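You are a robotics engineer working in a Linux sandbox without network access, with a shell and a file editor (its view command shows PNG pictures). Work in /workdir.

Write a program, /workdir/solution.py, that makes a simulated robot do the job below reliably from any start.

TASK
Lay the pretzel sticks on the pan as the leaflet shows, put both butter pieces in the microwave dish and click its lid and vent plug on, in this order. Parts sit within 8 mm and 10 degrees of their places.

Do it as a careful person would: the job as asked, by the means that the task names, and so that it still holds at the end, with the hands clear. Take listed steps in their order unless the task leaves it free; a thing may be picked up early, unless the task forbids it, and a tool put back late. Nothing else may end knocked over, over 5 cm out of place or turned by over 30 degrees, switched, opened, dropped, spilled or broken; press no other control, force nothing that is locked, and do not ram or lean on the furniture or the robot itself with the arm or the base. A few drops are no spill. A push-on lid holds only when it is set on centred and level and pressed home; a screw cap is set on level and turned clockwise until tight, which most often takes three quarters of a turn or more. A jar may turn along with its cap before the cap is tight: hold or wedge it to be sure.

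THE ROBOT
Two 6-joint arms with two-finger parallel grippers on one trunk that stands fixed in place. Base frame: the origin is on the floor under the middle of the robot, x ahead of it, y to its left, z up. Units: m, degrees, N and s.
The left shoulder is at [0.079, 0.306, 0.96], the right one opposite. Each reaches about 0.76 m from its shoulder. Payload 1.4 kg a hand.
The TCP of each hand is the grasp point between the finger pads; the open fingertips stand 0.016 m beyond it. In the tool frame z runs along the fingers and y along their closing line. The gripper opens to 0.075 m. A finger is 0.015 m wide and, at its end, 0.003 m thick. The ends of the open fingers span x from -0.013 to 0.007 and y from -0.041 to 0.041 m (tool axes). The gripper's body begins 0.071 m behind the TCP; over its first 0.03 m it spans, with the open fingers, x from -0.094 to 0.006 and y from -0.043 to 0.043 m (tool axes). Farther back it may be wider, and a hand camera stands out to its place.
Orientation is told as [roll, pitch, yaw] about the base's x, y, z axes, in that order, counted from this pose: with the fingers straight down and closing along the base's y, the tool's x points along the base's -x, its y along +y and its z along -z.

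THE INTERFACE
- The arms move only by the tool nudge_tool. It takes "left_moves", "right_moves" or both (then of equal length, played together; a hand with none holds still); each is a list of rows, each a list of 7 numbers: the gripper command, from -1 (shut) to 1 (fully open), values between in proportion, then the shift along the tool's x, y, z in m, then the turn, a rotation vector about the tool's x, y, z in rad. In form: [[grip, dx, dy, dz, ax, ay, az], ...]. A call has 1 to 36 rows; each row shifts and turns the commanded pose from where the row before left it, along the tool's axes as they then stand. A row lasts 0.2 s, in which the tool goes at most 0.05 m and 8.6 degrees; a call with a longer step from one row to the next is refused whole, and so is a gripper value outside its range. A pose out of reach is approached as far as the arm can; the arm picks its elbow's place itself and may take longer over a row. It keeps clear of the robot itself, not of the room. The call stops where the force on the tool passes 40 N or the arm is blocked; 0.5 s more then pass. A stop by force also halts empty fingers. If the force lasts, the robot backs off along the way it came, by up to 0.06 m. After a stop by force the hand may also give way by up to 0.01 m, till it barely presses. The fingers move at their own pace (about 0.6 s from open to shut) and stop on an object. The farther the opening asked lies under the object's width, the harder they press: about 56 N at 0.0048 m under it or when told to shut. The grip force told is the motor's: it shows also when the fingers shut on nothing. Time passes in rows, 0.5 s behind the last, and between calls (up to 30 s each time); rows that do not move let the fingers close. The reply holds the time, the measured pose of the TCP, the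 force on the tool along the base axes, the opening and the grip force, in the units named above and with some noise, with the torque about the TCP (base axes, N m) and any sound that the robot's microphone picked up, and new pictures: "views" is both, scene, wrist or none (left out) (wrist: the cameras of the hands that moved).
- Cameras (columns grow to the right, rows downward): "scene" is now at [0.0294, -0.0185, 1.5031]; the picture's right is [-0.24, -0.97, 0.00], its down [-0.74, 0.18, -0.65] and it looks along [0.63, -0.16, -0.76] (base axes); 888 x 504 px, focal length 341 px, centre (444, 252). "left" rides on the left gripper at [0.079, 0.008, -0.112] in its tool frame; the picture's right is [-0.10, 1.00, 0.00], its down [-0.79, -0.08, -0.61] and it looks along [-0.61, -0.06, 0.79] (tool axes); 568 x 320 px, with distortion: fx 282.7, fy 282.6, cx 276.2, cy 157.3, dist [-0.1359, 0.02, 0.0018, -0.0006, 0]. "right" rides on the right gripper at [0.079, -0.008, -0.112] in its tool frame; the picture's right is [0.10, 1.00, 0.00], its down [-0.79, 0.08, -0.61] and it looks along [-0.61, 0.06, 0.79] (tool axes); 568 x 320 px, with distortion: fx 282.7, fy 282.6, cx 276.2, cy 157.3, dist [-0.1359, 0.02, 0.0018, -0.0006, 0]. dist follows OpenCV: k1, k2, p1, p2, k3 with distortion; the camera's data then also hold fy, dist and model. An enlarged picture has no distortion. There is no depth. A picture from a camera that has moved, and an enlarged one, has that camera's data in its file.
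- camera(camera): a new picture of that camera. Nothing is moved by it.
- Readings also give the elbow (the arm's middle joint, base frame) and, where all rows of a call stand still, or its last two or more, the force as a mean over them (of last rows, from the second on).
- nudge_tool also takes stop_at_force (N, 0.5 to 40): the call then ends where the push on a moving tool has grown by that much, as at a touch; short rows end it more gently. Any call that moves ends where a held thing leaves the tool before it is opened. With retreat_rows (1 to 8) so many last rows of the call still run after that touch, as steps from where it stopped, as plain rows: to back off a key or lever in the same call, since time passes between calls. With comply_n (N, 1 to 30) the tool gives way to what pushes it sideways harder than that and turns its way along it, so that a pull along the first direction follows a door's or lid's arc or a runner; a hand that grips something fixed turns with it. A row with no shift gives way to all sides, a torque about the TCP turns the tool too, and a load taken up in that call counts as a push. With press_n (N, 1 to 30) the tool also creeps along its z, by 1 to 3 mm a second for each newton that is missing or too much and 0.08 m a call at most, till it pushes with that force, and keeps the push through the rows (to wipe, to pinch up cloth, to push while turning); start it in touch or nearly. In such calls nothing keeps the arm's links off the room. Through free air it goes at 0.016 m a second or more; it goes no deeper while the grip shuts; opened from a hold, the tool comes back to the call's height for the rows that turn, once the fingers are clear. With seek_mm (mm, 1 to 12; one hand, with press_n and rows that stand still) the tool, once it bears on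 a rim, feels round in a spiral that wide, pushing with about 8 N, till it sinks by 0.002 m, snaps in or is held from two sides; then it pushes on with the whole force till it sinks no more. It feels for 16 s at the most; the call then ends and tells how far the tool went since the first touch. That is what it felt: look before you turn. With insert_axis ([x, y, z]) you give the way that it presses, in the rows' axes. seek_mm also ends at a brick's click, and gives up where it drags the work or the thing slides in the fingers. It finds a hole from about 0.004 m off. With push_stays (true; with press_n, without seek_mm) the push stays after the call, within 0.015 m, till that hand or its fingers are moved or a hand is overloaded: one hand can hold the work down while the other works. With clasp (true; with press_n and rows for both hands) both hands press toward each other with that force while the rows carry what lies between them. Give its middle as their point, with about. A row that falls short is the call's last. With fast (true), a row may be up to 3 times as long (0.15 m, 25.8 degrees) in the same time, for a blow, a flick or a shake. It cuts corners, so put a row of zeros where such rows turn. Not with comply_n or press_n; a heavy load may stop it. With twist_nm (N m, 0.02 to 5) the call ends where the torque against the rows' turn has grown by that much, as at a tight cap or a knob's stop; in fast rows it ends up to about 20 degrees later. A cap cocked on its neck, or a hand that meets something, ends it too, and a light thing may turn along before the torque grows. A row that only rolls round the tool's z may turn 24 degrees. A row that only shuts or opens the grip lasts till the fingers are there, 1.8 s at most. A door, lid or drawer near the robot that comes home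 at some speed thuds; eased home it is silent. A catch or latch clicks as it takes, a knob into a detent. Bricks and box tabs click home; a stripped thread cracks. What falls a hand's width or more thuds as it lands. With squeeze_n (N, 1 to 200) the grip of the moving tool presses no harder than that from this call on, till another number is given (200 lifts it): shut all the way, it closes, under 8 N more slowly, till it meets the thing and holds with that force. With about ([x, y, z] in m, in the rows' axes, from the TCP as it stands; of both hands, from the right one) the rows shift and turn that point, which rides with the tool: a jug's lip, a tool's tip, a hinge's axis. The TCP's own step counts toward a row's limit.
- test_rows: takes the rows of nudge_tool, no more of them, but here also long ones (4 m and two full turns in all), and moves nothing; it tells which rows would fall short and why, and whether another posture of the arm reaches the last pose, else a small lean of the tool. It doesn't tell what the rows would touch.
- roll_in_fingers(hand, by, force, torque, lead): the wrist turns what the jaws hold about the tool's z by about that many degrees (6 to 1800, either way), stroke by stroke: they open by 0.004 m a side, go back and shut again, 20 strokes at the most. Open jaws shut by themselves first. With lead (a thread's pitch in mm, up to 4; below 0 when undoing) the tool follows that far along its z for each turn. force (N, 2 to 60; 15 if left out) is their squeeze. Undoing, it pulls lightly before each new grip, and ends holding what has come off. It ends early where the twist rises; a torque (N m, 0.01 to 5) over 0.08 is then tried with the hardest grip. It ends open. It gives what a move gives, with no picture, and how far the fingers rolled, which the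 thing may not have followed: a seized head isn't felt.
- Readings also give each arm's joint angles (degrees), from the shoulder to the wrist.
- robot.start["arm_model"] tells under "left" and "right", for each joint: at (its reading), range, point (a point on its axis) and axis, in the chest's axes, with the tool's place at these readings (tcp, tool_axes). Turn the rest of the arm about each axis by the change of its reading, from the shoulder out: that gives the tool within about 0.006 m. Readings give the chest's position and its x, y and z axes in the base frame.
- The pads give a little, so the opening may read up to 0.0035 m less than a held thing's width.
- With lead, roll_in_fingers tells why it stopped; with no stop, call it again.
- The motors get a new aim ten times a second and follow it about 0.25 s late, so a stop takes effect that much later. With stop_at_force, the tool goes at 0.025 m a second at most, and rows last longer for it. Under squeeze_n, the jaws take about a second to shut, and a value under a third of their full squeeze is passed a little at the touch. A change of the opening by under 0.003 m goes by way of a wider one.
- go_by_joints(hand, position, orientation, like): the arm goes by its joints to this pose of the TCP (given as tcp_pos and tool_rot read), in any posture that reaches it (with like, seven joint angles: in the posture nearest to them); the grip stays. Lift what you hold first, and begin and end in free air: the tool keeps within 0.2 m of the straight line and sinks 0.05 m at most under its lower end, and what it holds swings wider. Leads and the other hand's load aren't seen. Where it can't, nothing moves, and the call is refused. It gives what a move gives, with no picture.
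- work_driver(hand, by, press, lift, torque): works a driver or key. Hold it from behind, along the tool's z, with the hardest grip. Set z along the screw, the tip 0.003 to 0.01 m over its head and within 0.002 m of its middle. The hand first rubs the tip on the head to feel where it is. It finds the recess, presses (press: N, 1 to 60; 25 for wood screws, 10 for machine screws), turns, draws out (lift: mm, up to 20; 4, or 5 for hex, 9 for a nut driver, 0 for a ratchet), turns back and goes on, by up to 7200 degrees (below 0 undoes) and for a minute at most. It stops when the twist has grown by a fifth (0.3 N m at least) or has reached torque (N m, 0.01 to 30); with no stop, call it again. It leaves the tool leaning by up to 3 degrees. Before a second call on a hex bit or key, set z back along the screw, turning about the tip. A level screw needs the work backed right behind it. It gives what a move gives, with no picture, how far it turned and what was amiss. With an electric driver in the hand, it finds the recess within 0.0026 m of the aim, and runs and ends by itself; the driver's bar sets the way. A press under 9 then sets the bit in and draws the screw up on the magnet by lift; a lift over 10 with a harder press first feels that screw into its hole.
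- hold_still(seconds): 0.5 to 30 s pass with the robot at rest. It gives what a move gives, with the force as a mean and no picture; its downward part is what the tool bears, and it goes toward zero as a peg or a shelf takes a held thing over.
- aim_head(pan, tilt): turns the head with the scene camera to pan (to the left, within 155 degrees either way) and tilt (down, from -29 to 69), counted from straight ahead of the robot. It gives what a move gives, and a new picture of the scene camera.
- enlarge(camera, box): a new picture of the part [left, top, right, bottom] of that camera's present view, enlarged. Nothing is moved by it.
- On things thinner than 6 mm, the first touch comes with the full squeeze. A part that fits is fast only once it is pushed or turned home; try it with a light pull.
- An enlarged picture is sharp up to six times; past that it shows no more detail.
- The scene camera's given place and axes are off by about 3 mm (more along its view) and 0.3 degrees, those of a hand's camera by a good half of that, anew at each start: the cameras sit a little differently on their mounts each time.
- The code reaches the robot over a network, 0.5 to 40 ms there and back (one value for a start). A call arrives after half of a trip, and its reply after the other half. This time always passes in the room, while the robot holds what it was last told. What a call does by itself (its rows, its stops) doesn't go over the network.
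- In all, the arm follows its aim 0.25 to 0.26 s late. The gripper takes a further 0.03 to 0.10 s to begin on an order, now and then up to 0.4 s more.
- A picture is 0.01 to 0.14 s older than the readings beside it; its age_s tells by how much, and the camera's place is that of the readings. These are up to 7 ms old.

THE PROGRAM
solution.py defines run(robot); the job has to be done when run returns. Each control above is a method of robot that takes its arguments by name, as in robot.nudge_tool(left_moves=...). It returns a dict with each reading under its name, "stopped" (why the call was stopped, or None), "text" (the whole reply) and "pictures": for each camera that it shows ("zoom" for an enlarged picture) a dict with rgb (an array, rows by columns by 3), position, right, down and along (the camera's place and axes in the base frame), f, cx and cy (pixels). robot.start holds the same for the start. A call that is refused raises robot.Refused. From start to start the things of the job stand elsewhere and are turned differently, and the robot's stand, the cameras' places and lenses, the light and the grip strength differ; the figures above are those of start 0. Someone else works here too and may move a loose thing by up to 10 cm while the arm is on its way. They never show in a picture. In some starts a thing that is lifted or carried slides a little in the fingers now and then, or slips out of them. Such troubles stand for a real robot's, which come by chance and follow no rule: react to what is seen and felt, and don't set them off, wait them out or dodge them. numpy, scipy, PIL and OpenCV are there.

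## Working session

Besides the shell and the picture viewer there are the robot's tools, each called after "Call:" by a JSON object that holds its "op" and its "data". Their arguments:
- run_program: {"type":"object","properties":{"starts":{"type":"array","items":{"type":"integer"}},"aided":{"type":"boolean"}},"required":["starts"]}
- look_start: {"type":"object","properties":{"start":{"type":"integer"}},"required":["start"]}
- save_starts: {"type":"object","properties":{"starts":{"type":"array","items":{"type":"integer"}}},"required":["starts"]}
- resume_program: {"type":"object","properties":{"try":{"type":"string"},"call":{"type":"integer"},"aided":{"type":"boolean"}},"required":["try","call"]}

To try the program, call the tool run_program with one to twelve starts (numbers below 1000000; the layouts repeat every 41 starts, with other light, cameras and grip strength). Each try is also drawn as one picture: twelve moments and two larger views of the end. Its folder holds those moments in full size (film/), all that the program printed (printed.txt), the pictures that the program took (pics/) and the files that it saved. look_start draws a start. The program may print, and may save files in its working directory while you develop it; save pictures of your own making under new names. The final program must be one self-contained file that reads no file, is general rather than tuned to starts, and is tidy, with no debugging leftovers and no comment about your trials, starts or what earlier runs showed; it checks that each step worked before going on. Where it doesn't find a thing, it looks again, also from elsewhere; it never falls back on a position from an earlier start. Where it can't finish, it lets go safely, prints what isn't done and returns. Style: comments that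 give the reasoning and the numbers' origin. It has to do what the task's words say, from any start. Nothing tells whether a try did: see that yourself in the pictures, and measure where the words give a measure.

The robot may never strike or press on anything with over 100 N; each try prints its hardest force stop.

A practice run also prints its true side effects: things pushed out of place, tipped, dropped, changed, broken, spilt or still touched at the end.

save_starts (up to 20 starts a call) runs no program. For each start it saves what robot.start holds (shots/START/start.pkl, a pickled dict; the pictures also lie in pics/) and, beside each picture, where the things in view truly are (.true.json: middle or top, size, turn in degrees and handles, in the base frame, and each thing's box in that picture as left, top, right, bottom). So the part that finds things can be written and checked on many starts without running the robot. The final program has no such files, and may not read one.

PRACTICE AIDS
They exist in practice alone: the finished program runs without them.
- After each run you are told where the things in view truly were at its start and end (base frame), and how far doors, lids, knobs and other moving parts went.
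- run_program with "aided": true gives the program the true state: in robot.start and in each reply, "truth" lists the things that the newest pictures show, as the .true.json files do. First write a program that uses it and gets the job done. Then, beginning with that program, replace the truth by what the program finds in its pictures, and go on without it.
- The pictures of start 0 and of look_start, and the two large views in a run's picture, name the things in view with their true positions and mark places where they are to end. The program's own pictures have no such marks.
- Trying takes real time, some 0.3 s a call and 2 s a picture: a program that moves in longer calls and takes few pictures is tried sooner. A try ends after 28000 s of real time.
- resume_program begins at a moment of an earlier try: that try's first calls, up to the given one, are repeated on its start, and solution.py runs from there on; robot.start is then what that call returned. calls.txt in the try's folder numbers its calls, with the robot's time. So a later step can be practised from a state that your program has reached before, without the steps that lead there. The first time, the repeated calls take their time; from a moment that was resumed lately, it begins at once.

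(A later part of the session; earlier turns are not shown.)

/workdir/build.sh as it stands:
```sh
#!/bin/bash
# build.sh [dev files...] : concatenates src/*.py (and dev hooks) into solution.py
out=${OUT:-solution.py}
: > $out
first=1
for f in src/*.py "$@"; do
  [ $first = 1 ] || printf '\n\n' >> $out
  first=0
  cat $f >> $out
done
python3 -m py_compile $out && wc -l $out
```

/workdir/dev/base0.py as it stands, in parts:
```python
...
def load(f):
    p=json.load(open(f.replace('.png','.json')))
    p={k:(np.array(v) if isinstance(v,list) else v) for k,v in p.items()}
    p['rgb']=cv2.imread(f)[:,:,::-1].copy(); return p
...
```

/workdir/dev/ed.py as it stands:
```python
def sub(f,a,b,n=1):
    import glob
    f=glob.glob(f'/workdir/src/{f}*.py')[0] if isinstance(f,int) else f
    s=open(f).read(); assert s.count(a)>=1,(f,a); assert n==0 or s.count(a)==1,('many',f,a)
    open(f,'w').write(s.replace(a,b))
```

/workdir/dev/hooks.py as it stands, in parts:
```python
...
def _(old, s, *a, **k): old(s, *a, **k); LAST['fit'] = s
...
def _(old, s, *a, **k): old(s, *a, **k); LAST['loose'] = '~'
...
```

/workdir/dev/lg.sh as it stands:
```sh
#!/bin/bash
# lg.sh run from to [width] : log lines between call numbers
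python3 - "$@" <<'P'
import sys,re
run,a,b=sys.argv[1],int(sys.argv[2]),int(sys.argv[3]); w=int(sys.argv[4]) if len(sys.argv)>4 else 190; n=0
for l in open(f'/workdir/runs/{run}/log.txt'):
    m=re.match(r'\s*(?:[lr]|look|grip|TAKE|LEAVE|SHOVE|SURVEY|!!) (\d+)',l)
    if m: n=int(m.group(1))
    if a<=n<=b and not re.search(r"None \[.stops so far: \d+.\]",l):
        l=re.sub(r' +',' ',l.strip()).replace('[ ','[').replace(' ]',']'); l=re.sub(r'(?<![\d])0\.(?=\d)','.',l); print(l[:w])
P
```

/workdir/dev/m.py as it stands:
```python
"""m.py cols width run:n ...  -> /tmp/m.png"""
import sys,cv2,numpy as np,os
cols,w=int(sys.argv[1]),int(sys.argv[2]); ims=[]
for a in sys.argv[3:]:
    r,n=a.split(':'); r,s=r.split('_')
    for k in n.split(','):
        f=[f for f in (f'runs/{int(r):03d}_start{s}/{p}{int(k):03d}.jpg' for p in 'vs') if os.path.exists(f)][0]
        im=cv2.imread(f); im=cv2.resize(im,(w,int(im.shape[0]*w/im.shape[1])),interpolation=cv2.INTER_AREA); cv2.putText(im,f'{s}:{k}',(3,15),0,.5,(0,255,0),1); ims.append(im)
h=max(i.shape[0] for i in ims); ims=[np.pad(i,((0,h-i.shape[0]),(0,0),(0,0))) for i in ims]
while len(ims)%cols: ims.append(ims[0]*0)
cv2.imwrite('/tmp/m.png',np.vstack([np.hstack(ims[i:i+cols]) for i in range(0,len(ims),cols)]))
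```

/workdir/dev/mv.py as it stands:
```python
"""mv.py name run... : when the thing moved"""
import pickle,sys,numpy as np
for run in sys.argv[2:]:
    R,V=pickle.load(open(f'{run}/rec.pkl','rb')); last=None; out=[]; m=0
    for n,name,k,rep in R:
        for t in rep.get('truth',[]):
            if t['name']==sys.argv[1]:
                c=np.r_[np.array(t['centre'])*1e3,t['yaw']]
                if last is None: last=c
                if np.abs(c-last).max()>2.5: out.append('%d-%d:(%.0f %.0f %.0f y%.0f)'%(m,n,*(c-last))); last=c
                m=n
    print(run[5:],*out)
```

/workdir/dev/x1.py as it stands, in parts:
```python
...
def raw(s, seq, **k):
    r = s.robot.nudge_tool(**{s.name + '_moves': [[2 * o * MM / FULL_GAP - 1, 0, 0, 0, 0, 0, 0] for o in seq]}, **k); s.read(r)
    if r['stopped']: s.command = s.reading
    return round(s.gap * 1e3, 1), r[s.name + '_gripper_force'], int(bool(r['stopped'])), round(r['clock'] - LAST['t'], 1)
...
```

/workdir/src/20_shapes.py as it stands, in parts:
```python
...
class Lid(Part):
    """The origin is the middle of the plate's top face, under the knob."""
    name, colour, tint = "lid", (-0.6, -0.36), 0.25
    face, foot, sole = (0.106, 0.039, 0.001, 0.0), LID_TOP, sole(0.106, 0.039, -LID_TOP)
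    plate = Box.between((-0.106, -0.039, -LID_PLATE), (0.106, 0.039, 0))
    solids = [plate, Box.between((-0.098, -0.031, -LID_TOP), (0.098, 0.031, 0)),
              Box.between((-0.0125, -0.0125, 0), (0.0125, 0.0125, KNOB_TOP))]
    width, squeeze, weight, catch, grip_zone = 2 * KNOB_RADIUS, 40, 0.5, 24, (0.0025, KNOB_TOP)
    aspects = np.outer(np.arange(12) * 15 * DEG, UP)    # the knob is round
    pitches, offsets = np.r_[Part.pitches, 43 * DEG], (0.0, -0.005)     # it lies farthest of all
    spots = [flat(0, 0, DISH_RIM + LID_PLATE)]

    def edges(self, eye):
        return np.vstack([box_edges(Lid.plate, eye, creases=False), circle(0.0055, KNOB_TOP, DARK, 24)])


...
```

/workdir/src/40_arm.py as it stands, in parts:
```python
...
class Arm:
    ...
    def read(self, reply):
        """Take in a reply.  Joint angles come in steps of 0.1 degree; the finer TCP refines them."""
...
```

```bash
cd /workdir && python3 dev/m.py 2 800 27_66:331 27_55:484 27_73:341 27_48:373; dev/lg.sh 027_start55 466 484 230 | grep -v "^[lr] "
```

```text
SURVEY 467 12
TAKE 467 vent plug (.333 .260 .742 y0 t0) right cost 1.9 grasp (-.007 .000 .011 p40 y0 r0) to closed dish (.000 .000 .023 y0 t0) t=2742
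look 469 d [-.2 -0. .7 0. .1 .1] | Pan 23/.95/.95/.0, DB 153/.61/.42/1.1, Plug 99/.92/.91/2.4
look 471 d [-.9 .6 .9 .1 .1 .1] | ~DB 114/.61/.39/5.9, Plug 99/.92/.91/2.1
grip 476 (.0, 2) {'squeeze_n': 30} gap 21.1 30.9
look 478 d [.3 .2 1.1 .1 0. -.1] | DB 88/.66/.66/4.2, Plug 51/.81/.83/1.1 | held [-5. 0. -8.7 -41.6 19.8 -80.5]
LEAVE 478 vent plug closed dish (.000 .000 .023 y0 t0) pivot -2
look 481 d [.5 1.2 -.5 .2 -.1 -0.] | CD 102/.76/.76/4.3, BB 47/.72/.68/5.3, ~Plug 48/.73/.65/7.8 | held [4.2 .2 -5.8 -.3 2.4 .3]
berth c3.1 lean 0 lift .0 swing -0
look 484 d [.1 .6 .2 .1 .1 .1] | CD 99/.69/.65/1.5, ~BB 55/.86/.84/8.2, Plug 51/.81/.88/8.7 | held [1.7 .1 -2.5 -.4 2. .3]
berth c2.7 lean 0 lift .0 swing -0
```

View /tmp/m.png

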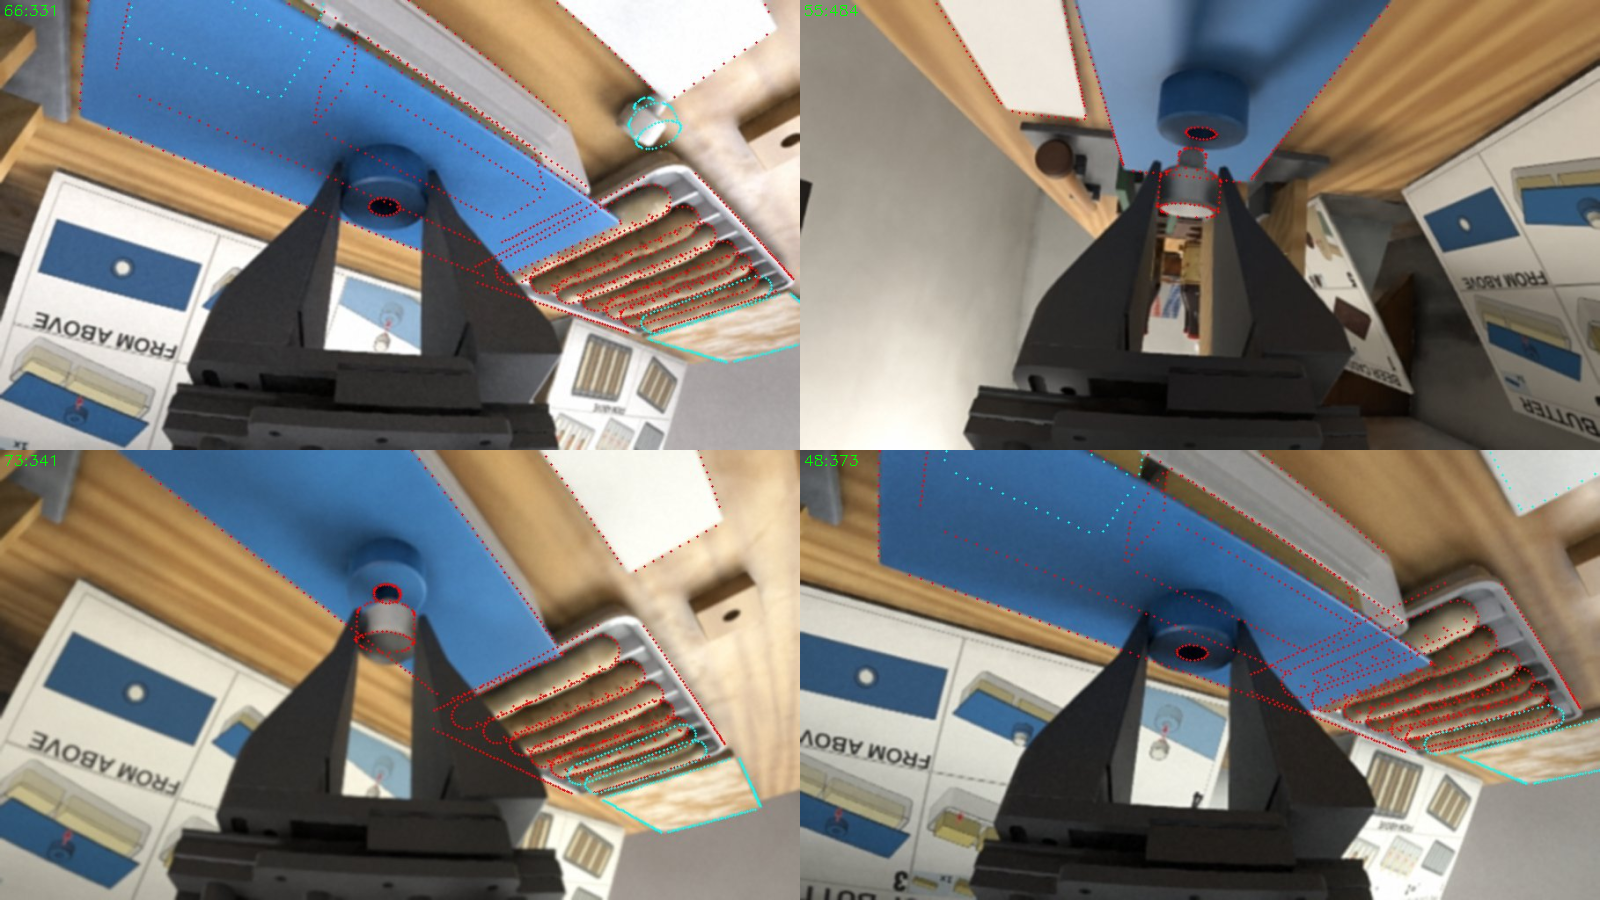

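```bash
cd /workdir && python3 - <<'E'
import cv2,numpy as np
a=cv2.imread('runs/027_start66/v320.jpg'); b=cv2.imread('runs/027_start66/v329.jpg')[:256,330:784]; c=cv2.imread('runs/027_start48/v371.jpg')[:256,330:784]
b,c=(cv2.resize(x,(750,422),interpolation=cv2.INTER_CUBIC) for x in (b,c))
a=cv2.resize(a[:200],(1500,330),interpolation=cv2.INTER_CUBIC)
cv2.imwrite('/tmp/m.png',np.vstack([a,np.hstack([b,c])]))
E
```

```text
(no output)
```

View /tmp/m.png

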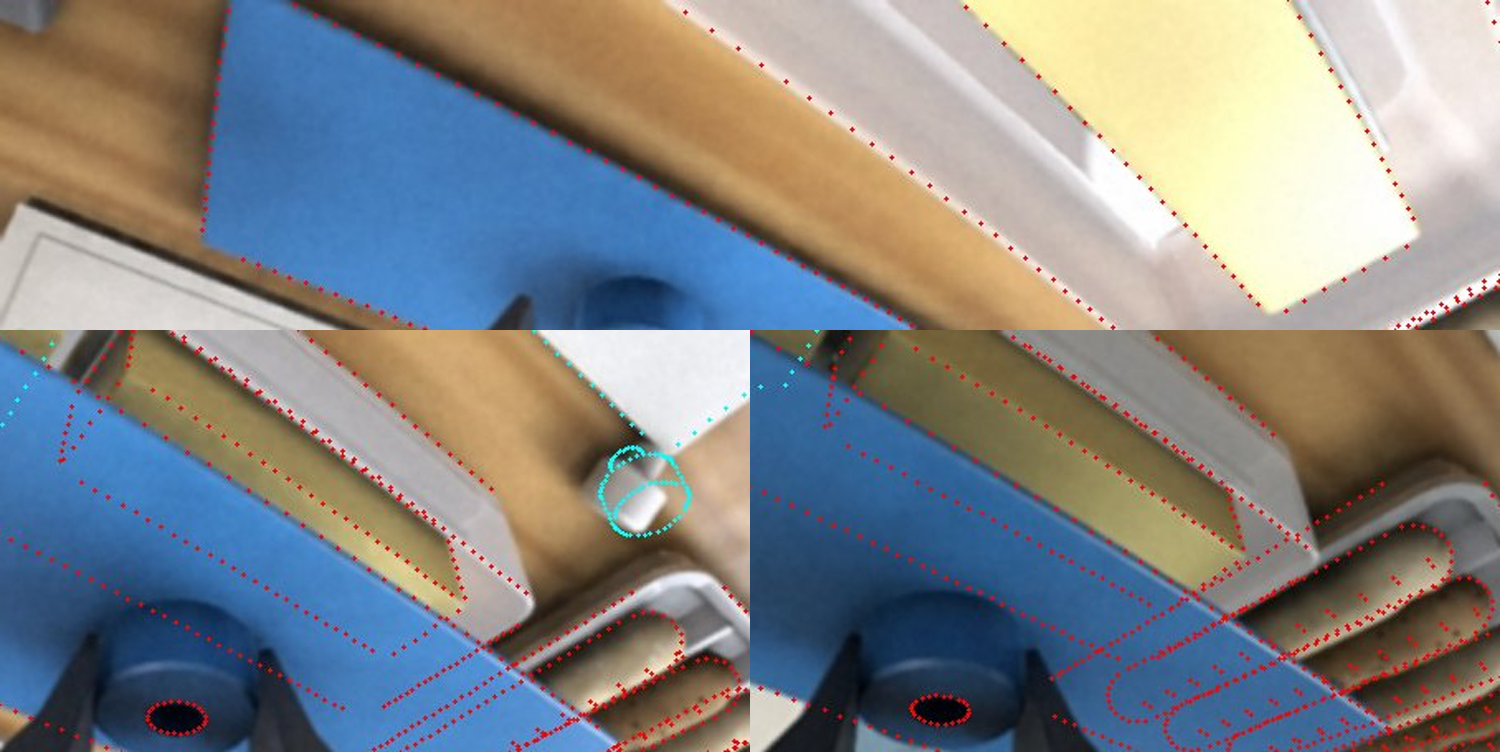

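```bash
cd /workdir && echo == 71; awk '/^TAKE.* half/{p=1} p' runs/027_start71/log.txt | grep -v berth | sed 's/  */ /g' | cut -c1-170 | head -42
```

```text
== 71
TAKE 337 half butter stick (0.514 -0.286 0.747 y69 t1) right cost 7.1 grasp (-0.005 0.000 0.015 p25 y0 r0) to dish (0.066 0.000 0.020 y0 t0) t=1685
 r 338 n15 (0.498 -0.328 0.807 p24 y69 r-0) miss [-3.4 -3. -5.2 -0.4 0.7 -0.7] F [-3.4 0.6 -0.2] gap 75.0 
 look 339 d [-0.4 0.2 0. 0.2 0. 0. ] | Pan 38/0.78/0.54/3.2, Lid 98/0.66/0.62/3.5, Dish 130/0.93/0.91/0.8, BB 43/0.81/0.79/0.8, WB 94/0.50/0.46/1.3, SS 45/0.51/0.51/0.9, 
 r 340 n4 (0.512 -0.291 0.788 p24 y69 r-0) miss [ 3.7 -0.2 -1.5 -0.1 -0.4 0. ] F [ 0.7 -1.2 0. ] gap 53.9 
 look 341 d [ 0.3 -0.2 0. -0. -0.1 0. ] | Pan 36/0.79/0.54/0.0, Lid 104/0.61/0.58/0.8, Dish 91/0.94/0.94/0.7, BB 31/0.66/0.63/1.4, WB 95/0.53/0.44/1.1, HB 61/0.73/0.72/0.
 r 342 n1 (0.512 -0.291 0.785 p24 y69 r-0) miss [ 2.4 -0.3 0.5 -0.1 -0.2 0.1] F [ 3.3 -0.7 -1. ] gap 51.2 
 r 343 n1 (0.512 -0.291 0.785 p24 y69 r-0) miss [ 1.1 -0.3 -0.1 -0.1 -0.1 0.1] F [ 1.3 -0.4 -1.3] gap 49.9 
 r 344 n4 (0.512 -0.291 0.762 p24 y69 r-0) miss [-1.1 -0.3 -1.2 -0. 0.1 0.1] F [-0.3 0.5 0.4] gap 49.9 
 grip 345 (0.0, 2) {'squeeze_n': 7.8} gap 29.5 10.4
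 r 346 n3 (0.510 -0.291 0.783 p24 y68 r-0) miss [-0.6 0.3 -0.3 0. 0.4 -0. ] F [ 0.2 -0.2 -2. ] gap 29.5 
 look 347 d [-0.2 0.2 -0.2 0.1 0. 0. ] | Pan 28/0.67/0.52/0.7, Lid 101/0.51/0.46/0.6, Dish 81/0.94/0.94/0.1, BB 38/0.72/0.61/1.1, WB 101/0.57/0.48/0.8, SS 25/0.55/0.55/1.
LEAVE 347 half butter stick dish (0.066 0.000 0.020 y0 t0) pivot 0
 r 349 n41 (0.591 -0.358 0.816 p24 y-93 r7) miss [ 2. 4.8 7. 0.7 -1.1 0.3] F [ 1.8 -0.2 -0.9] gap 29.5 
 look 350 d [-1.5 1.4 0.1 0.1 0.4 0.2] | Lid 82/0.92/0.87/3.3, Dish 42/0.97/0.97/0.8, ~BB 49/0.85/0.83/9.8, HB 29/0.90/0.89/0.2 | held [ 0. 0. -0. 0.1 0.1 -0.1]
 r 351 n5 (0.591 -0.371 0.816 p25 y-93 r7) miss [-1.6 1.4 -3.3 -0.3 0.8 0.3] F [ 4.3 0.4 -0.1] gap 29.5 
 r 352 n5 (0.591 -0.371 0.772 p25 y-93 r7) miss [ 2.3 0.2 3.6 0. -0.3 0.1] F [-8.4 0.8 0.8] gap 29.5 
 look 353 d [0.3 0.7 0.4 0. 0. 0. ] | Lid 92/0.89/0.86/1.0, Dish 44/0.93/0.93/1.1, BB 51/0.88/0.87/6.2, WB 21/0.80/0.62/1.1, HB 22/0.90/0.89/0.5 | held [ 0. 0. -0. 0.2 0.
 r 354 n2 (0.591 -0.373 0.770 p25 y-93 r7) miss [-0.1 0.4 -1.2 -0. -0.1 0.2] F [ 4.5 0.5 -0.5] gap 29.5 
 r 355 n4 (0.591 -0.373 0.755 p25 y-93 r7) miss [ 3.1 0.1 7.9 -0. -0.7 -0. ] F [-1.1 0.6 0.3] gap 29.5 {'push': 0}
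 r 356 n2 (0.591 -0.373 0.755 p25 y-93 r7) miss [ 2.1 0.1 5.9 -0. -0.6 -0. ] F [5.9 0.6 2.6] gap 29.5 {'push': 0}
 r 357 n2 (0.591 -0.373 0.755 p25 y-93 r7) miss [ 2.3 0.1 5.8 -0. -0.8 0. ] F [-1.8 0.3 1.7] gap 29.5 {'push': 0}
 grip 358 (0.037,) {} gap 36.6 0.3
 r 359 n5 (0.588 -0.373 0.801 p25 y-93 r8) miss [-3.1 -0.2 -7.9 0.1 0.9 -0.1] F [ 2.4 0. -1.3] gap 36.6 
 look 360 d [0.3 1.1 0.1 0.1 0.1 0.1] | Lid 89/0.91/0.89/1.4, Dish 59/0.97/0.96/1.2, BB 49/0.87/0.82/3.7, WB 22/0.85/0.84/1.3, HB 47/0.82/0.80/3.0 
 left at [ 0.3 -0.4 1.7]
 r 362 n4 (0.582 -0.372 0.823 p25 y-93 r7) miss [-2.1 0.3 -4.1 0. 0.6 -0. ] F [ 1.5 -0.2 -1. ] gap 36.6 
 r 363 n13 (0.200 -0.500 0.980 p10 y-25 r0) miss [ 0.6 -0.8 1.9 -0.5 -0.4 -0.2] F [ 0.4 -0.7 -0.7] gap 36.6 
SURVEY 365 15 butter board (0.493 -0.313 0.725 y89 t0) s0.61
TAKE 365 half butter stick (0.592 -0.380 0.747 y-90 t12) right cost 14.9 grasp (-0.005 0.000 0.015 p20 y0 r0) to dish (0.066 0.000 0.020 y0 t0) t=1853
 r 366 n13 (0.551 -0.369 0.808 p21 y-94 r9) miss [ 0.1 -3.9 3. 0.1 -0.5 -0.4] F [-3.7 0. 1.2] gap 74.7 
 look 367 d [ 0.2 0.9 -0.1 0.1 -0.1 0. ] | Lid 62/0.92/0.87/1.6, Dish 74/0.92/0.90/1.1, BB 44/0.92/0.91/4.3, HB 72/0.83/0.77/0.9 
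 r 368 n3 (0.586 -0.374 0.789 p21 y-94 r10) miss [-1.4 0.7 -0.4 -0. 0.8 0.2] F [-10. 0.1 0.7] gap 40.3 
 look 369 d [-0.6 0.7 0.6 -0. 0.2 0.2] | Lid 89/0.90/0.87/2.2, ~Dish 58/0.95/0.94/7.7, ~BB 50/0.89/0.87/7.2, ~WB 22/0.78/0.71/5.1, ~HB 41/0.40/0.36/10.5 
 r 370 n6 (0.596 -0.371 0.787 p21 y-88 r10) miss [-3. 0.6 1.3 -0.1 0.6 0.3] F [-6.2 0.6 -0.1] gap 38.7 
 r 371 n1 (0.596 -0.371 0.787 p21 y-88 r10) miss [-2.3 0.4 0.9 -0.1 0.6 0.1] F [-7.1 0.1 0.6] gap 39.1 
 r 372 n1 (0.596 -0.371 0.787 p21 y-88 r10) miss [-0.6 0.7 -0.9 0.1 0.1 0.1] F [-0.7 0.5 1.2] gap 38.7 
 r 373 n4 (0.599 -0.371 0.764 p21 y-88 r10) miss [ 2.9 -1. 12.7 -0.1 -0.6 -0. ] F [-6.3 0.5 3.3] gap 39.1 
 r 374 n3 (0.599 -0.371 0.764 p21 y-88 r10) miss [ 3.1 -1.1 11.5 -0.1 -0.8 0.1] F [ 3.3 -0.2 5.9] gap 39.1 
 r 375 n3 (0.599 -0.371 0.764 p21 y-88 r10) miss [ 3.4 -1.2 11.3 -0.2 -0.8 -0. ] F [-7.4 -0.3 6.6] gap 39.1 
SETBACK the fingers didn't get down beside the half butter stick
 r 377 n6 (0.594 -0.373 0.825 p21 y-89 r11) miss [-1.7 1.9 -9. 0. 0.8 0. ] F [ 2.2 -0.1 -1.4] gap 38.7 
 r 378 n14 (0.200 -0.500 0.980 p10 y-25 r0) miss [-1. -0.7 -0.8 -0.2 -0.2 -0.3] F [ 1.2 0.6 -1.4] gap 38.7 
```

```bash
cd /workdir && echo == 42; grep -v "berth\|^   [lr] \|look\|CAL\|left at\|^LEAVE" runs/027_start42/log.txt | sed 's/  */ /g; s/grasp.*to pan//' | cut -c1-130 | head -64; python3 dev/mv.py "microwave dish" runs/027_start71
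```

```text
== 42
SURVEY 7 15 pan (0.532 -0.025 0.725 y88 t0) s0.60; dough board (0.527 0.326 0.725 y85 t0) s0.43; dish (0.484 -0.323 0.725 y-91 t0)
SURVEY 34 15 
TAKE 34 salted stick (0.377 0.229 0.736 y100 t0) right cost 13.4  (-0.123 0.000 0.015 y90 t0) t=164
 grip 43 (0.021, 2) {'squeeze_n': 1.5} gap 22.6 3.5
 grip 55 (0.0315,) {} gap 31.6 0.0
SURVEY 62 15 
TAKE 62 salted stick (0.540 0.433 0.751 y175 t0) left cost 9.1  (-0.041 0.000 0.015 y90 t0) t=300
 grip 69 (0.021, 2) {'squeeze_n': 1.5} gap 22.6 3.6
 grip 83 (0.0315,) {} gap 32.0 0.1
SURVEY 90 15 dough board (0.529 0.329 0.725 y84 t0) s0.30
TAKE 90 salted stick (0.532 0.337 0.751 y175 t0) left cost 8.2  (0.041 0.000 0.015 y90 t0) t=427
 grip 98 (0.021, 2) {'squeeze_n': 1.5} gap 22.6 4.4
 grip 107 (0.0315,) {} gap 31.6 0.1
SURVEY 114 15 dough board (0.529 0.327 0.725 y85 t0) s0.31; salted stick (0.590 0.511 0.737 y172 t0) s0.15
TAKE 114 salted stick (0.590 0.511 0.737 y172 t0) left cost 19.5  (0.123 0.000 0.015 y90 t0) t=550
SETBACK the salted stick is not where it was expected
SURVEY 121 15 dough board (0.529 0.329 0.725 y84 t0) s0.32; salted stick (0.589 0.511 0.737 y172 t0) s0.10
TAKE 121 salted stick (0.589 0.511 0.737 y172 t0) left cost 21.7  (0.123 0.000 0.015 y90 t0) t=596
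SETBACK the salted stick is not where it was expected
SURVEY 128 15 dough board (0.528 0.330 0.725 y84 t0) s0.32; salted stick (0.597 0.369 0.750 y86 t0) s0.08
TAKE 128 salted stick (0.597 0.369 0.750 y86 t0) left cost 10.3  (0.123 0.000 0.015 y90 t0) t=666
 grip 137 (0.021, 2) {'squeeze_n': 1.5} gap 20.3 0.0
 grip 138 (0.0445,) {} gap 44.5 0.1
SETBACK the fingers missed the salted stick
SURVEY 144 15 salted stick (0.598 0.378 0.750 y86 t0) s0.07
TAKE 144 salted stick (0.598 0.378 0.750 y86 t0) left cost 10.6  (0.123 0.000 0.015 y90 t0) t=747
SETBACK the salted stick is not where it was expected
SURVEY 151 15 dough board (0.529 0.329 0.725 y85 t0) s0.30; salted stick (0.600 0.398 0.751 y87 t0) s0.07
TAKE 151 salted stick (0.600 0.398 0.751 y87 t0) left cost 10.5  (0.123 0.000 0.015 y90 t0) t=808
 grip 161 (0.02, 2) {'squeeze_n': 2.0} gap 20.3 0.0
 grip 162 (0.0445,) {} gap 44.1 0.0
SETBACK the fingers missed the salted stick
SURVEY 168 15 salted stick (0.590 0.513 0.737 y172 t0) s0.05
TAKE 168 salted stick (0.590 0.513 0.737 y172 t0) left cost 24.9  (0.123 0.000 0.015 y90 t0) t=915
SOUND salted stick (0.590 0.513 0.737 y172 t0) -> (0.578 0.497 0.751 y174 t2)
 grip 174 (0.019000000000000003, 2) {'squeeze_n': 2.5} gap 23.8 2.0
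 grip 187 (0.0315,) {} gap 31.6 0.2
SURVEY 194 15 
TAKE 194 rye stick (0.527 0.288 0.751 y175 t0) left cost 10.1  (-0.082 0.000 0.015 y90 t0) t=1083
 grip 202 (0.021, 2) {'squeeze_n': 1.5} gap 24.2 1.6
 grip 213 (0.0315,) {} gap 31.2 0.0
SURVEY 220 15 
TAKE 220 rye stick (0.524 0.193 0.751 y175 t0) left cost 8.3  (0.000 0.000 0.015 y90 t0) t=1212
 !! 227 stopped in row 9 (left hand): the held thing left the tool; the commanded pose is now the measured one ['stopped in row 9 
SETBACK the left arm stopped in row 9 (left hand): the held thing left the tool; the commanded pose is now the measured one
 grip 227 (0.021, 2) {'squeeze_n': 1.5} gap 21.5 0.0
 grip 229 (0.0315,) {} gap 31.6 0.0
SURVEY 234 15 
TAKE 234 rye stick (0.386 0.420 0.737 y85 t0) left cost 8.5  (0.000 0.000 0.015 y90 t0) t=1295
 grip 243 (0.021, 2) {'squeeze_n': 1.5} gap 24.6 1.7
 grip 253 (0.0315,) {} gap 31.6 0.0
SURVEY 260 15 
TAKE 260 rye stick (0.524 0.192 0.751 y175 t0) left cost 9.9  (0.082 0.000 0.015 y90 t0) t=1412
SETBACK the rye stick is not where it was expected
SURVEY 269 15 rye stick (0.526 0.195 0.750 y-2 t0) s0.10
TAKE 269 rye stick (0.526 0.195 0.750 y-2 t0) left cost 10.5  (0.082 0.000 0.015 y90 t0) t=1480
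 grip 277 (0.021, 2) {'squeeze_n': 1.5} gap 21.1 0.4
 grip 278 (0.0445,) {} gap 44.9 0.0
SETBACK the fingers missed the rye stick
SURVEY 284 15 rye stick (0.526 0.193 0.750 y-2 t0) s0.06
TAKE 284 rye stick (0.526 0.193 0.750 y-2 t0) left cost 13.1  (0.082 0.000 0.015 y90 t0) t=1557
 grip 291 (0.02, 2) {'squeeze_n': 2.0} gap 20.3 0.2
 grip 292 (0.0445,) {} gap 44.1 0.0
SETBACK the fingers missed the rye stick
027_start71 367-368:(8 1 0 y4) 369-370:(6 1 0 y3) 372-373:(7 0 0 y3) 390-391:(3 0 0 y1) 392-393:(3 -3 0 y1) 399-400:(5 1 0 y1)
```

```bash
cd /workdir && cat dev/x1.py; python3 - <<'E'
import pickle,glob
tot=0
for run in sorted(glob.glob('/workdir/runs/027_*')):
    R,V=pickle.load(open(run+'/rec.pkl','rb'))
    tot+=sum(1 for r in R if r[2].get('squeeze_n',9)<4)
    for i,(n,name,k,rep) in enumerate(R):
        if name=='nudge_tool' and rep['stopped'] and 'left the' in rep['stopped']:
            h='left' if 'left_moves' in k else 'right'; j=i
            while 'squeeze_n' not in R[j][2]: j-=1
            print(run[-7:],n,'sq',R[j][2]['squeeze_n'],' '.join('%d:t%.1f g%.1f F%.1f%s'%(r[0],r[3]['clock']-R[j][3]['clock'],r[3][h+'_finger_gap']*1e3,r[3][h+'_gripper_force'],'*'*(r[0]==n)) for r in R[j:i+2] if h+'_finger_gap' in r[3]),[l for l in rep['text'].split('\n') if 'heard' in l])
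print(tot)
E
```

```text
REG = [(2, 20), (1.5, 21), (2.5, 20), (1.5, 20.3)]
def raw(s, seq, **k):
    r = s.robot.nudge_tool(**{s.name + '_moves': [[2 * o * MM / FULL_GAP - 1, 0, 0, 0, 0, 0, 0] for o in seq]}, **k); s.read(r)
    if r['stopped']: s.command = s.reading
    return round(s.gap * 1e3, 1), r[s.name + '_gripper_force'], int(bool(r['stopped'])), round(r['clock'] - LAST['t'], 1)
@wrap(Arm, 'grip')
def _(old, s, opening, **k):
    if 'squeeze_n' not in k: return old(s, opening, **k)
    RNG = LAST['rng']; top = s.opening * 1e3; out = []
    q, o = REG[(LAST['i'] + LAST['k']) % len(REG)]; bad = 0
    for n in range(48):
        LAST['t'] = 0; start = float(RNG.uniform(32, max(top, 33))); LAST['t'] = raw(s, [start])[3]
        seq = [raw(s, [o] * 16, squeeze_n=q)]
        out.append((round(start, 1), True, seq))
        bad = (bad + 1) * (seq[-1][0] + seq[-1][1] / 1.35 < 24.2)
        if bad > 2: break
    note('EXP', (q, o, LAST['name'], out))
    old(s, top * MM); s.move(backed(s.pose, 0.04))
    raise Setback('exp')
@wrap(Job, 'do')
def _(old, s):
    for arm in s.arms: arm.move(arm.park, 0.045)
    s.head.aim(0, 58); survey(s.world, s.head)
    LAST['rng'] = np.random.default_rng(int(s.world.one(Pan).centre[1] * 1e6) % 100000); LAST['k'] = LAST['rng'].integers(4)
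    arm = s.arms[0]; s.calibrate(arm)
    for LAST['i'], p in enumerate(s.world.all(Stick)):
        LAST['name'] = p.name[:2]
        try: s.take(Planner(s.world, p).direct([arm], p.place, None, p.place, RISKY))
        except Exception as e: note(e)
start42 227 sq 1.5 227:t0.0 g21.5 F0.0* 228:t1.0 g21.5 F0.0 []
start42 326 sq 3.0 326:t0.0 g17.9 F0.1* 327:t1.0 g17.9 F0.2 []
start44 41 sq 1.5 40:t0.0 g25.2 F0.8 41:t2.3 g21.1 F0.0* 42:t3.4 g21.1 F0.1 []
start48 227 sq 1.5 226:t0.0 g22.7 F3.5 227:t2.0 g20.3 F0.0* 228:t3.1 g20.3 F0.1 []
start55 153 sq 1.5 150:t0.0 g24.3 F1.5 151:t1.4 g24.3 F1.8 153:t6.0 g21.1 F0.0* 154:t7.0 g21.1 F0.0 []
start55 200 sq 1.5 199:t0.0 g25.0 F0.9 200:t2.1 g19.8 F0.0* 201:t3.1 g21.1 F0.1 []
start55 270 sq 1.5 270:t0.0 g24.0 F0.1* 271:t1.1 g21.1 F3.4 []
start55 285 sq 1.5 285:t0.0 g23.7 F0.0* 286:t1.1 g21.4 F3.2 []
start58 72 sq 1.5 69:t0.0 g24.5 F1.5 70:t1.3 g24.5 F1.5 72:t3.7 g20.1 F0.0* 73:t4.7 g20.1 F0.1 []
start58 134 sq 1.5 131:t0.0 g25.1 F0.6 132:t1.3 g25.1 F1.6 134:t7.9 g21.1 F0.1* 135:t9.0 g21.1 F0.1 []
start66 46 sq 1.5 43:t0.0 g25.2 F1.2 44:t1.3 g25.2 F1.1 46:t5.6 g20.6 F0.1* 47:t6.6 g20.6 F0.0 []
115
```

```bash
cd /workdir && python3 - <<'E'
exec(open('dev/ed.py').read())
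sub('dev/x1.py','REG = [(2, 20), (1.5, 21), (2.5, 20), (1.5, 20.3)]','REG = [(2.5, 21), (3.5, 21), (5, 21)]')
sub('dev/x1.py','def _(old, s, opening, **k):\n    if \'squeeze_n\' not in k: return old(s, opening, **k)','def _(old, s, opening, *a, **k):\n    if \'squeeze_n\' not in k: return old(s, opening, *a, **k)')
sub('dev/x1.py','range(48)','range(12)')
sub('dev/x1.py','seq = [raw(s, [o] * 16, squeeze_n=q)]','seq = [raw(s, [o] * 10, squeeze_n=1.5)]\n        if not seq[0][2]: seq += [raw(s, [o] * 3, squeeze_n=q), raw(s, [o] * 5)]')
sub('dev/x1.py','s.command = s.reading','s.command = None')
E
./build.sh dev/hooks.py dev/x1.py
```

```text
2334 solution.py
```

Call:
{"op": "run_program", "data": {"starts": [2,9,13,20,23,11], "aided": true}}

```text
start 2: the program ran to its end; ended at 516 s after 305 calls; force stops 0; side effects: salted stick broken; rye stick broken; salted stick broken; rye stick broken; salted stick broken; rye stick broken; picture: runs/028_start2/film.png
truly, at the start (base frame, m): fluted pan middle [0.57, 0.045, 0.734], turned -90.0 degrees; salted pretzel stick middle [0.563, 0.535, 0.751], turned 2.0 degrees; rye pretzel stick middle [0.57, 0.347, 0.751], turned 1.0 degrees; salted pretzel stick middle [0.568, 0.488, 0.751], turned 1.0 degrees; rye pretzel stick middle [0.561, 0.441, 0.751], turned 3.0 degrees; salted pretzel stick middle [0.525, 0.269, 0.751], turned -26.0 degrees; rye pretzel stick middle [0.41, 0.314, 0.737], turned -87.0 degrees; salted pretzel stick middle [0.57, 0.394, 0.751], turned 1.0 degrees; microwave dish middle [0.545, -0.226, 0.748], turned -92.0 degrees; whole butter stick middle [0.428, -0.285, 0.747], turned 147.0 degrees; half butter stick middle [0.456, -0.156, 0.747], turned -139.0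 degrees; microwave dish lid middle [0.642, -0.259, 0.737], turned -91.0 degrees; vent plug middle [0.432, 0.056, 0.736], turned 152.0 degrees; plug rest middle [0.427, -0.06, 0.731], turned -90.0 degrees; butter board middle [0.44, -0.255, 0.728], turned -90.0 degrees; dough board middle [0.567, 0.394, 0.732], turned -88.0 degrees
truly, at the end (base frame, m): fluted pan middle [0.57, 0.045, 0.734], turned -90.0 degrees; salted pretzel stick middle [0.564, 0.534, 0.751], turned 1.0 degrees; rye pretzel stick middle [0.57, 0.346, 0.751], turned 1.0 degrees; salted pretzel stick middle [0.569, 0.488, 0.751], turned 1.0 degrees; rye pretzel stick middle [0.561, 0.44, 0.751], turned 3.0 degrees; salted pretzel stick middle [0.524, 0.266, 0.751], turned -26.0 degrees; rye pretzel stick middle [0.41, 0.314, 0.737], turned -88.0 degrees; salted pretzel stick middle [0.57, 0.393, 0.751], turned 1.0 degrees; microwave dish middle [0.545, -0.226, 0.748], turned -92.0 degrees; whole butter stick middle [0.428, -0.285, 0.747], turned 147.0 degrees; half butter stick middle [0.456, -0.156, 0.747], turned -139.0 degrees; microwave dish lid middle [0.642, -0.259, 0.737], turned -91.0 degrees; vent plug middle [0.432, 0.056, 0.736], turned 152.0 degrees; dough board middle [0.567, 0.394, 0.732], turned -88.0 degrees; leaflet middle [0.777, 0.332, 0.83], turned -92.0 degrees; caddy handle middle [0.442, -0.505, 0.751], turned 0.0 degrees

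start 9: the program ran to its end; ended at 402 s after 235 calls; force stops 0; side effects: rye stick broken; salted stick broken; rye stick broken; salted stick broken; rye stick broken; picture: runs/028_start9/film.png
truly, at the start (base frame, m): fluted pan middle [0.464, -0.067, 0.734], turned 90.0 degrees; salted pretzel stick middle [0.471, 0.412, 0.751], turned 0.0 degrees; rye pretzel stick middle [0.33, 0.288, 0.737], turned 88.0 degrees; salted pretzel stick middle [0.475, 0.365, 0.751], turned -1.0 degrees; rye pretzel stick middle [0.466, 0.318, 0.751], turned 1.0 degrees; salted pretzel stick middle [0.468, 0.2, 0.751], turned -13.0 degrees; rye pretzel stick middle [0.366, 0.133, 0.748], turned -2.0 degrees; salted pretzel stick middle [0.474, 0.271, 0.751], turned -1.0 degrees; microwave dish middle [0.444, -0.344, 0.748], turned -93.0 degrees; whole butter stick middle [0.324, -0.401, 0.747], turned -99.0 degrees; half butter stick middle [0.32, -0.073, 0.741], turned 87.0 degrees; microwave dish lid middle [0.545, -0.355, 0.737], turned -90.0 degrees; vent plug middle [0.322, 0.011, 0.736], turned -27.0 degrees; plug rest middle [0.327, -0.16, 0.731], turned -90.0 degrees; dough board middle [0.471, 0.271, 0.732], turned -90.0 degrees; butter board middle [0.332, -0.356, 0.728], turned -99.0 degrees
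truly, at the end (base frame, m): fluted pan middle [0.464, -0.067, 0.734], turned 90.0 degrees; salted pretzel stick middle [0.471, 0.411, 0.751], turned 0.0 degrees; rye pretzel stick middle [0.331, 0.288, 0.737], turned 88.0 degrees; salted pretzel stick middle [0.475, 0.364, 0.751], turned -1.0 degrees; rye pretzel stick middle [0.466, 0.319, 0.751], turned 2.0 degrees; salted pretzel stick middle [0.469, 0.199, 0.751], turned -13.0 degrees; rye pretzel stick middle [0.365, 0.136, 0.748], turned -2.0 degrees; salted pretzel stick middle [0.474, 0.271, 0.751], turned 0.0 degrees; microwave dish middle [0.444, -0.344, 0.748], turned -93.0 degrees; whole butter stick middle [0.324, -0.401, 0.747], turned -99.0 degrees; half butter stick middle [0.32, -0.073, 0.741], turned 87.0 degrees; microwave dish lid middle [0.545, -0.355, 0.737], turned -90.0 degrees; vent plug middle [0.322, 0.011, 0.736], turned -27.0 degrees; dough board middle [0.471, 0.271, 0.732], turned -90.0 degrees; leaflet middle [0.697, 0.201, 0.83], turned -84.0 degrees; caddy handle middle [0.342, -0.605, 0.751], turned 0.0 degrees

start 13: the program ran to its end; ended at 481 s after 288 calls; force stops 0; side effects: salted stick broken; salted stick broken; rye stick broken; salted stick broken; salted stick broken; picture: runs/028_start13/film.png
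truly, at the start (base frame, m): fluted pan middle [0.469, 0.004, 0.734], turned -87.0 degrees; salted pretzel stick middle [0.469, 0.494, 0.751], turned 3.0 degrees; rye pretzel stick middle [0.48, 0.306, 0.751], turned 2.0 degrees; salted pretzel stick middle [0.476, 0.447, 0.751], turned 2.0 degrees; rye pretzel stick middle [0.469, 0.4, 0.751], turned 4.0 degrees; salted pretzel stick middle [0.316, 0.246, 0.737], turned 104.0 degrees; rye pretzel stick middle [0.488, 0.212, 0.751], turned 2.0 degrees; salted pretzel stick middle [0.479, 0.353, 0.751], turned 3.0 degrees; microwave dish middle [0.447, -0.288, 0.748], turned -95.0 degrees; whole butter stick middle [0.34, -0.272, 0.747], turned 108.0 degrees; half butter stick middle [0.298, 0.087, 0.741], turned 131.0 degrees; microwave dish lid middle [0.553, -0.292, 0.737], turned -87.0 degrees; vent plug middle [0.327, -0.026, 0.736], turned -44.0 degrees; plug rest middle [0.327, -0.11, 0.731], turned -90.0 degrees; butter board middle [0.333, -0.291, 0.728], turned -83.0 degrees; dough board middle [0.477, 0.353, 0.732], turned -87.0 degrees
truly, at the end (base frame, m): fluted pan middle [0.469, 0.004, 0.734], turned -87.0 degrees; salted pretzel stick middle [0.47, 0.493, 0.751], turned 3.0 degrees; rye pretzel stick middle [0.481, 0.307, 0.751], turned 3.0 degrees; salted pretzel stick middle [0.476, 0.448, 0.751], turned 2.0 degrees; rye pretzel stick middle [0.469, 0.399, 0.751], turned 5.0 degrees; salted pretzel stick middle [0.315, 0.246, 0.737], turned 104.0 degrees; rye pretzel stick middle [0.489, 0.213, 0.751], turned 2.0 degrees; salted pretzel stick middle [0.48, 0.352, 0.751], turned 3.0 degrees; microwave dish middle [0.447, -0.288, 0.748], turned -95.0 degrees; whole butter stick middle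 [0.34, -0.272, 0.747], turned 108.0 degrees; half butter stick middle [0.298, 0.087, 0.741], turned 131.0 degrees; microwave dish lid middle [0.553, -0.292, 0.737], turned -87.0 degrees; vent plug middle [0.327, -0.026, 0.736], turned -44.0 degrees; dough board middle [0.477, 0.353, 0.732], turned -87.0 degrees; caddy handle middle [0.342, -0.555, 0.751], turned 0.0 degrees; leaflet middle [0.703, 0.242, 0.83], turned -87.0 degrees

start 20: the program ran to its end; ended at 466 s after 277 calls; force stops 0; side effects: salted stick broken; rye stick broken; salted stick broken; rye stick broken; salted stick broken; salted stick broken; picture: runs/028_start20/film.png
truly, at the start (base frame, m): fluted pan middle [0.421, 0.055, 0.734], turned -91.0 degrees; salted pretzel stick middle [0.422, 0.54, 0.751], turned 2.0 degrees; rye pretzel stick middle [0.431, 0.352, 0.751], turned 2.0 degrees; salted pretzel stick middle [0.427, 0.493, 0.751], turned 1.0 degrees; rye pretzel stick middle [0.421, 0.446, 0.751], turned 4.0 degrees; salted pretzel stick middle [0.283, 0.465, 0.737], turned -78.0 degrees; rye pretzel stick middle [0.378, 0.265, 0.751], turned -26.0 degrees; salted pretzel stick middle [0.43, 0.399, 0.751], turned 2.0 degrees; microwave dish middle [0.38, -0.25, 0.748], turned -92.0 degrees; whole butter stick middle [0.277, -0.297, 0.747], turned -93.0 degrees; half butter stick middle [0.278, -0.123, 0.745], turned -31.0 degrees; microwave dish lid middle [0.489, -0.227, 0.737], turned -89.0 degrees; vent plug middle [0.268, 0.031, 0.736], turned 149.0 degrees; plug rest middle [0.277, -0.06, 0.731], turned -90.0 degrees; dough board middle [0.428, 0.399, 0.732], turned -88.0 degrees; butter board middle [0.279, -0.252, 0.728], turned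 -93.0 degrees
truly, at the end (base frame, m): fluted pan middle [0.421, 0.055, 0.734], turned -91.0 degrees; salted pretzel stick middle [0.422, 0.54, 0.751], turned 2.0 degrees; rye pretzel stick middle [0.431, 0.351, 0.751], turned 1.0 degrees; salted pretzel stick middle [0.427, 0.492, 0.751], turned 1.0 degrees; rye pretzel stick middle [0.421, 0.445, 0.751], turned 4.0 degrees; salted pretzel stick middle [0.28, 0.464, 0.737], turned -77.0 degrees; rye pretzel stick middle [0.378, 0.264, 0.751], turned -26.0 degrees; salted pretzel stick middle [0.43, 0.398, 0.751], turned 2.0 degrees; microwave dish middle [0.38, -0.25, 0.748], turned -92.0 degrees; whole butter stick middle [0.277, -0.297, 0.747], turned -93.0 degrees; half butter stick middle [0.278, -0.123, 0.745], turned -31.0 degrees; microwave dish lid middle [0.489, -0.227, 0.737], turned -89.0 degrees; vent plug middle [0.268, 0.031, 0.736], turned 149.0 degrees; dough board middle [0.428, 0.399, 0.732], turned -88.0 degrees; caddy handle middle [0.292, -0.505, 0.751], turned 0.0 degrees; caddy slat middle [0.347, -0.5, 0.753], turned -90.0 degrees

start 23: the program ran to its end; ended at 477 s after 277 calls; force stops 0; side effects: salted stick broken; salted stick broken; picture: runs/028_start23/film.png
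truly, at the start (base frame, m): fluted pan middle [0.481, 0.032, 0.734], turned -88.0 degrees; salted pretzel stick middle [0.476, 0.562, 0.751], turned -177.0 degrees; rye pretzel stick middle [0.427, 0.354, 0.751], turned 0.0 degrees; salted pretzel stick middle [0.427, 0.495, 0.751], turned 0.0 degrees; rye pretzel stick middle [0.419, 0.448, 0.751], turned 2.0 degrees; salted pretzel stick middle [0.423, 0.307, 0.751], turned 2.0 degrees; rye pretzel stick middle [0.433, 0.26, 0.751], turned 1.0 degrees; salted pretzel stick middle [0.307, 0.205, 0.737], turned 106.0 degrees; microwave dish middle [0.435, -0.25, 0.748], turned -92.0 degrees; whole butter stick middle [0.323, -0.284, 0.747], turned -96.0 degrees; half butter stick middle [0.32, -0.173, 0.747], turned -36.0 degrees; microwave dish lid middle [0.56, -0.245, 0.737], turned -89.0 degrees; vent plug middle [0.348, -0.007, 0.736], turned -52.0 degrees; plug rest middle [0.327, -0.06, 0.731], turned -90.0 degrees; butter board middle [0.328, -0.239, 0.728], turned -96.0 degrees; dough board middle [0.425, 0.401, 0.732], turned -89.0 degrees
truly, at the end (base frame, m): fluted pan middle [0.481, 0.032, 0.734], turned -88.0 degrees; salted pretzel stick middle [0.476, 0.561, 0.751], turned -176.0 degrees; rye pretzel stick middle [0.427, 0.356, 0.751], turned 1.0 degrees; salted pretzel stick middle [0.427, 0.495, 0.751], turned 0.0 degrees; rye pretzel stick middle [0.411, 0.394, 0.751], turned 2.0 degrees; salted pretzel stick middle [0.423, 0.306, 0.751], turned 3.0 degrees; rye pretzel stick middle [0.433, 0.259, 0.751], turned 1.0 degrees; salted pretzel stick middle [0.307, 0.205, 0.737], turned 106.0 degrees; microwave dish middle [0.435, -0.25, 0.748], turned -92.0 degrees; whole butter stick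 middle [0.323, -0.284, 0.747], turned -96.0 degrees; half butter stick middle [0.32, -0.173, 0.747], turned -36.0 degrees; microwave dish lid middle [0.56, -0.245, 0.737], turned -89.0 degrees; vent plug middle [0.348, -0.007, 0.736], turned -52.0 degrees; dough board middle [0.425, 0.401, 0.732], turned -89.0 degrees; caddy handle middle [0.342, -0.505, 0.751], turned 0.0 degrees; caddy slat middle [0.397, -0.5, 0.753], turned -90.0 degrees

start 11: the program ran to its end; ended at 586 s after 336 calls; force stops 0; side effects: salted stick broken; rye stick broken; salted stick broken; rye stick broken; salted stick broken; picture: runs/028_start11/film.png
truly, at the start (base frame, m): fluted pan middle [0.42, -0.063, 0.734], turned -92.0 degrees; salted pretzel stick middle [0.41, 0.439, 0.751], turned 0.0 degrees; rye pretzel stick middle [0.291, 0.255, 0.737], turned 98.0 degrees; salted pretzel stick middle [0.414, 0.392, 0.751], turned -1.0 degrees; rye pretzel stick middle [0.405, 0.345, 0.751], turned 1.0 degrees; salted pretzel stick middle [0.401, 0.246, 0.751], turned -173.0 degrees; rye pretzel stick middle [0.302, 0.136, 0.748], turned -10.0 degrees; salted pretzel stick middle [0.413, 0.298, 0.751], turned 0.0 degrees; microwave dish middle [0.396, -0.352, 0.748], turned -88.0 degrees; whole butter stick middle [0.292, -0.397, 0.747], turned -95.0 degrees; half butter stick middle [0.303, -0.276, 0.747], turned -95.0 degrees; microwave dish lid middle [0.495, -0.355, 0.737], turned -90.0 degrees; vent plug middle [0.299, -0.017, 0.736], turned 75.0 degrees; plug rest middle [0.277, -0.16, 0.731], turned -90.0 degrees; butter board middle [0.296, -0.352, 0.728], turned -95.0 degrees; dough board middle [0.41, 0.298, 0.732], turned -90.0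 degrees
truly, at the end (base frame, m): fluted pan middle [0.42, -0.063, 0.734], turned -92.0 degrees; salted pretzel stick middle [0.41, 0.438, 0.751], turned 0.0 degrees; rye pretzel stick middle [0.29, 0.255, 0.737], turned 98.0 degrees; salted pretzel stick middle [0.414, 0.392, 0.751], turned -1.0 degrees; rye pretzel stick middle [0.405, 0.345, 0.751], turned 1.0 degrees; salted pretzel stick middle [0.401, 0.247, 0.751], turned -173.0 degrees; rye pretzel stick middle [0.299, 0.137, 0.747], turned -10.0 degrees; salted pretzel stick middle [0.413, 0.296, 0.751], turned -1.0 degrees; microwave dish middle [0.396, -0.352, 0.748], turned -88.0 degrees; whole butter stick middle [0.292, -0.397, 0.747], turned -95.0 degrees; half butter stick middle [0.303, -0.276, 0.747], turned -95.0 degrees; microwave dish lid middle [0.495, -0.355, 0.737], turned -90.0 degrees; vent plug middle [0.299, -0.017, 0.736], turned 75.0 degrees; dough board middle [0.41, 0.298, 0.732], turned -90.0 degrees; caddy handle middle [0.292, -0.605, 0.751], turned 0.0 degrees; caddy slat middle [0.347, -0.6, 0.753], turned -90.0 degrees
```

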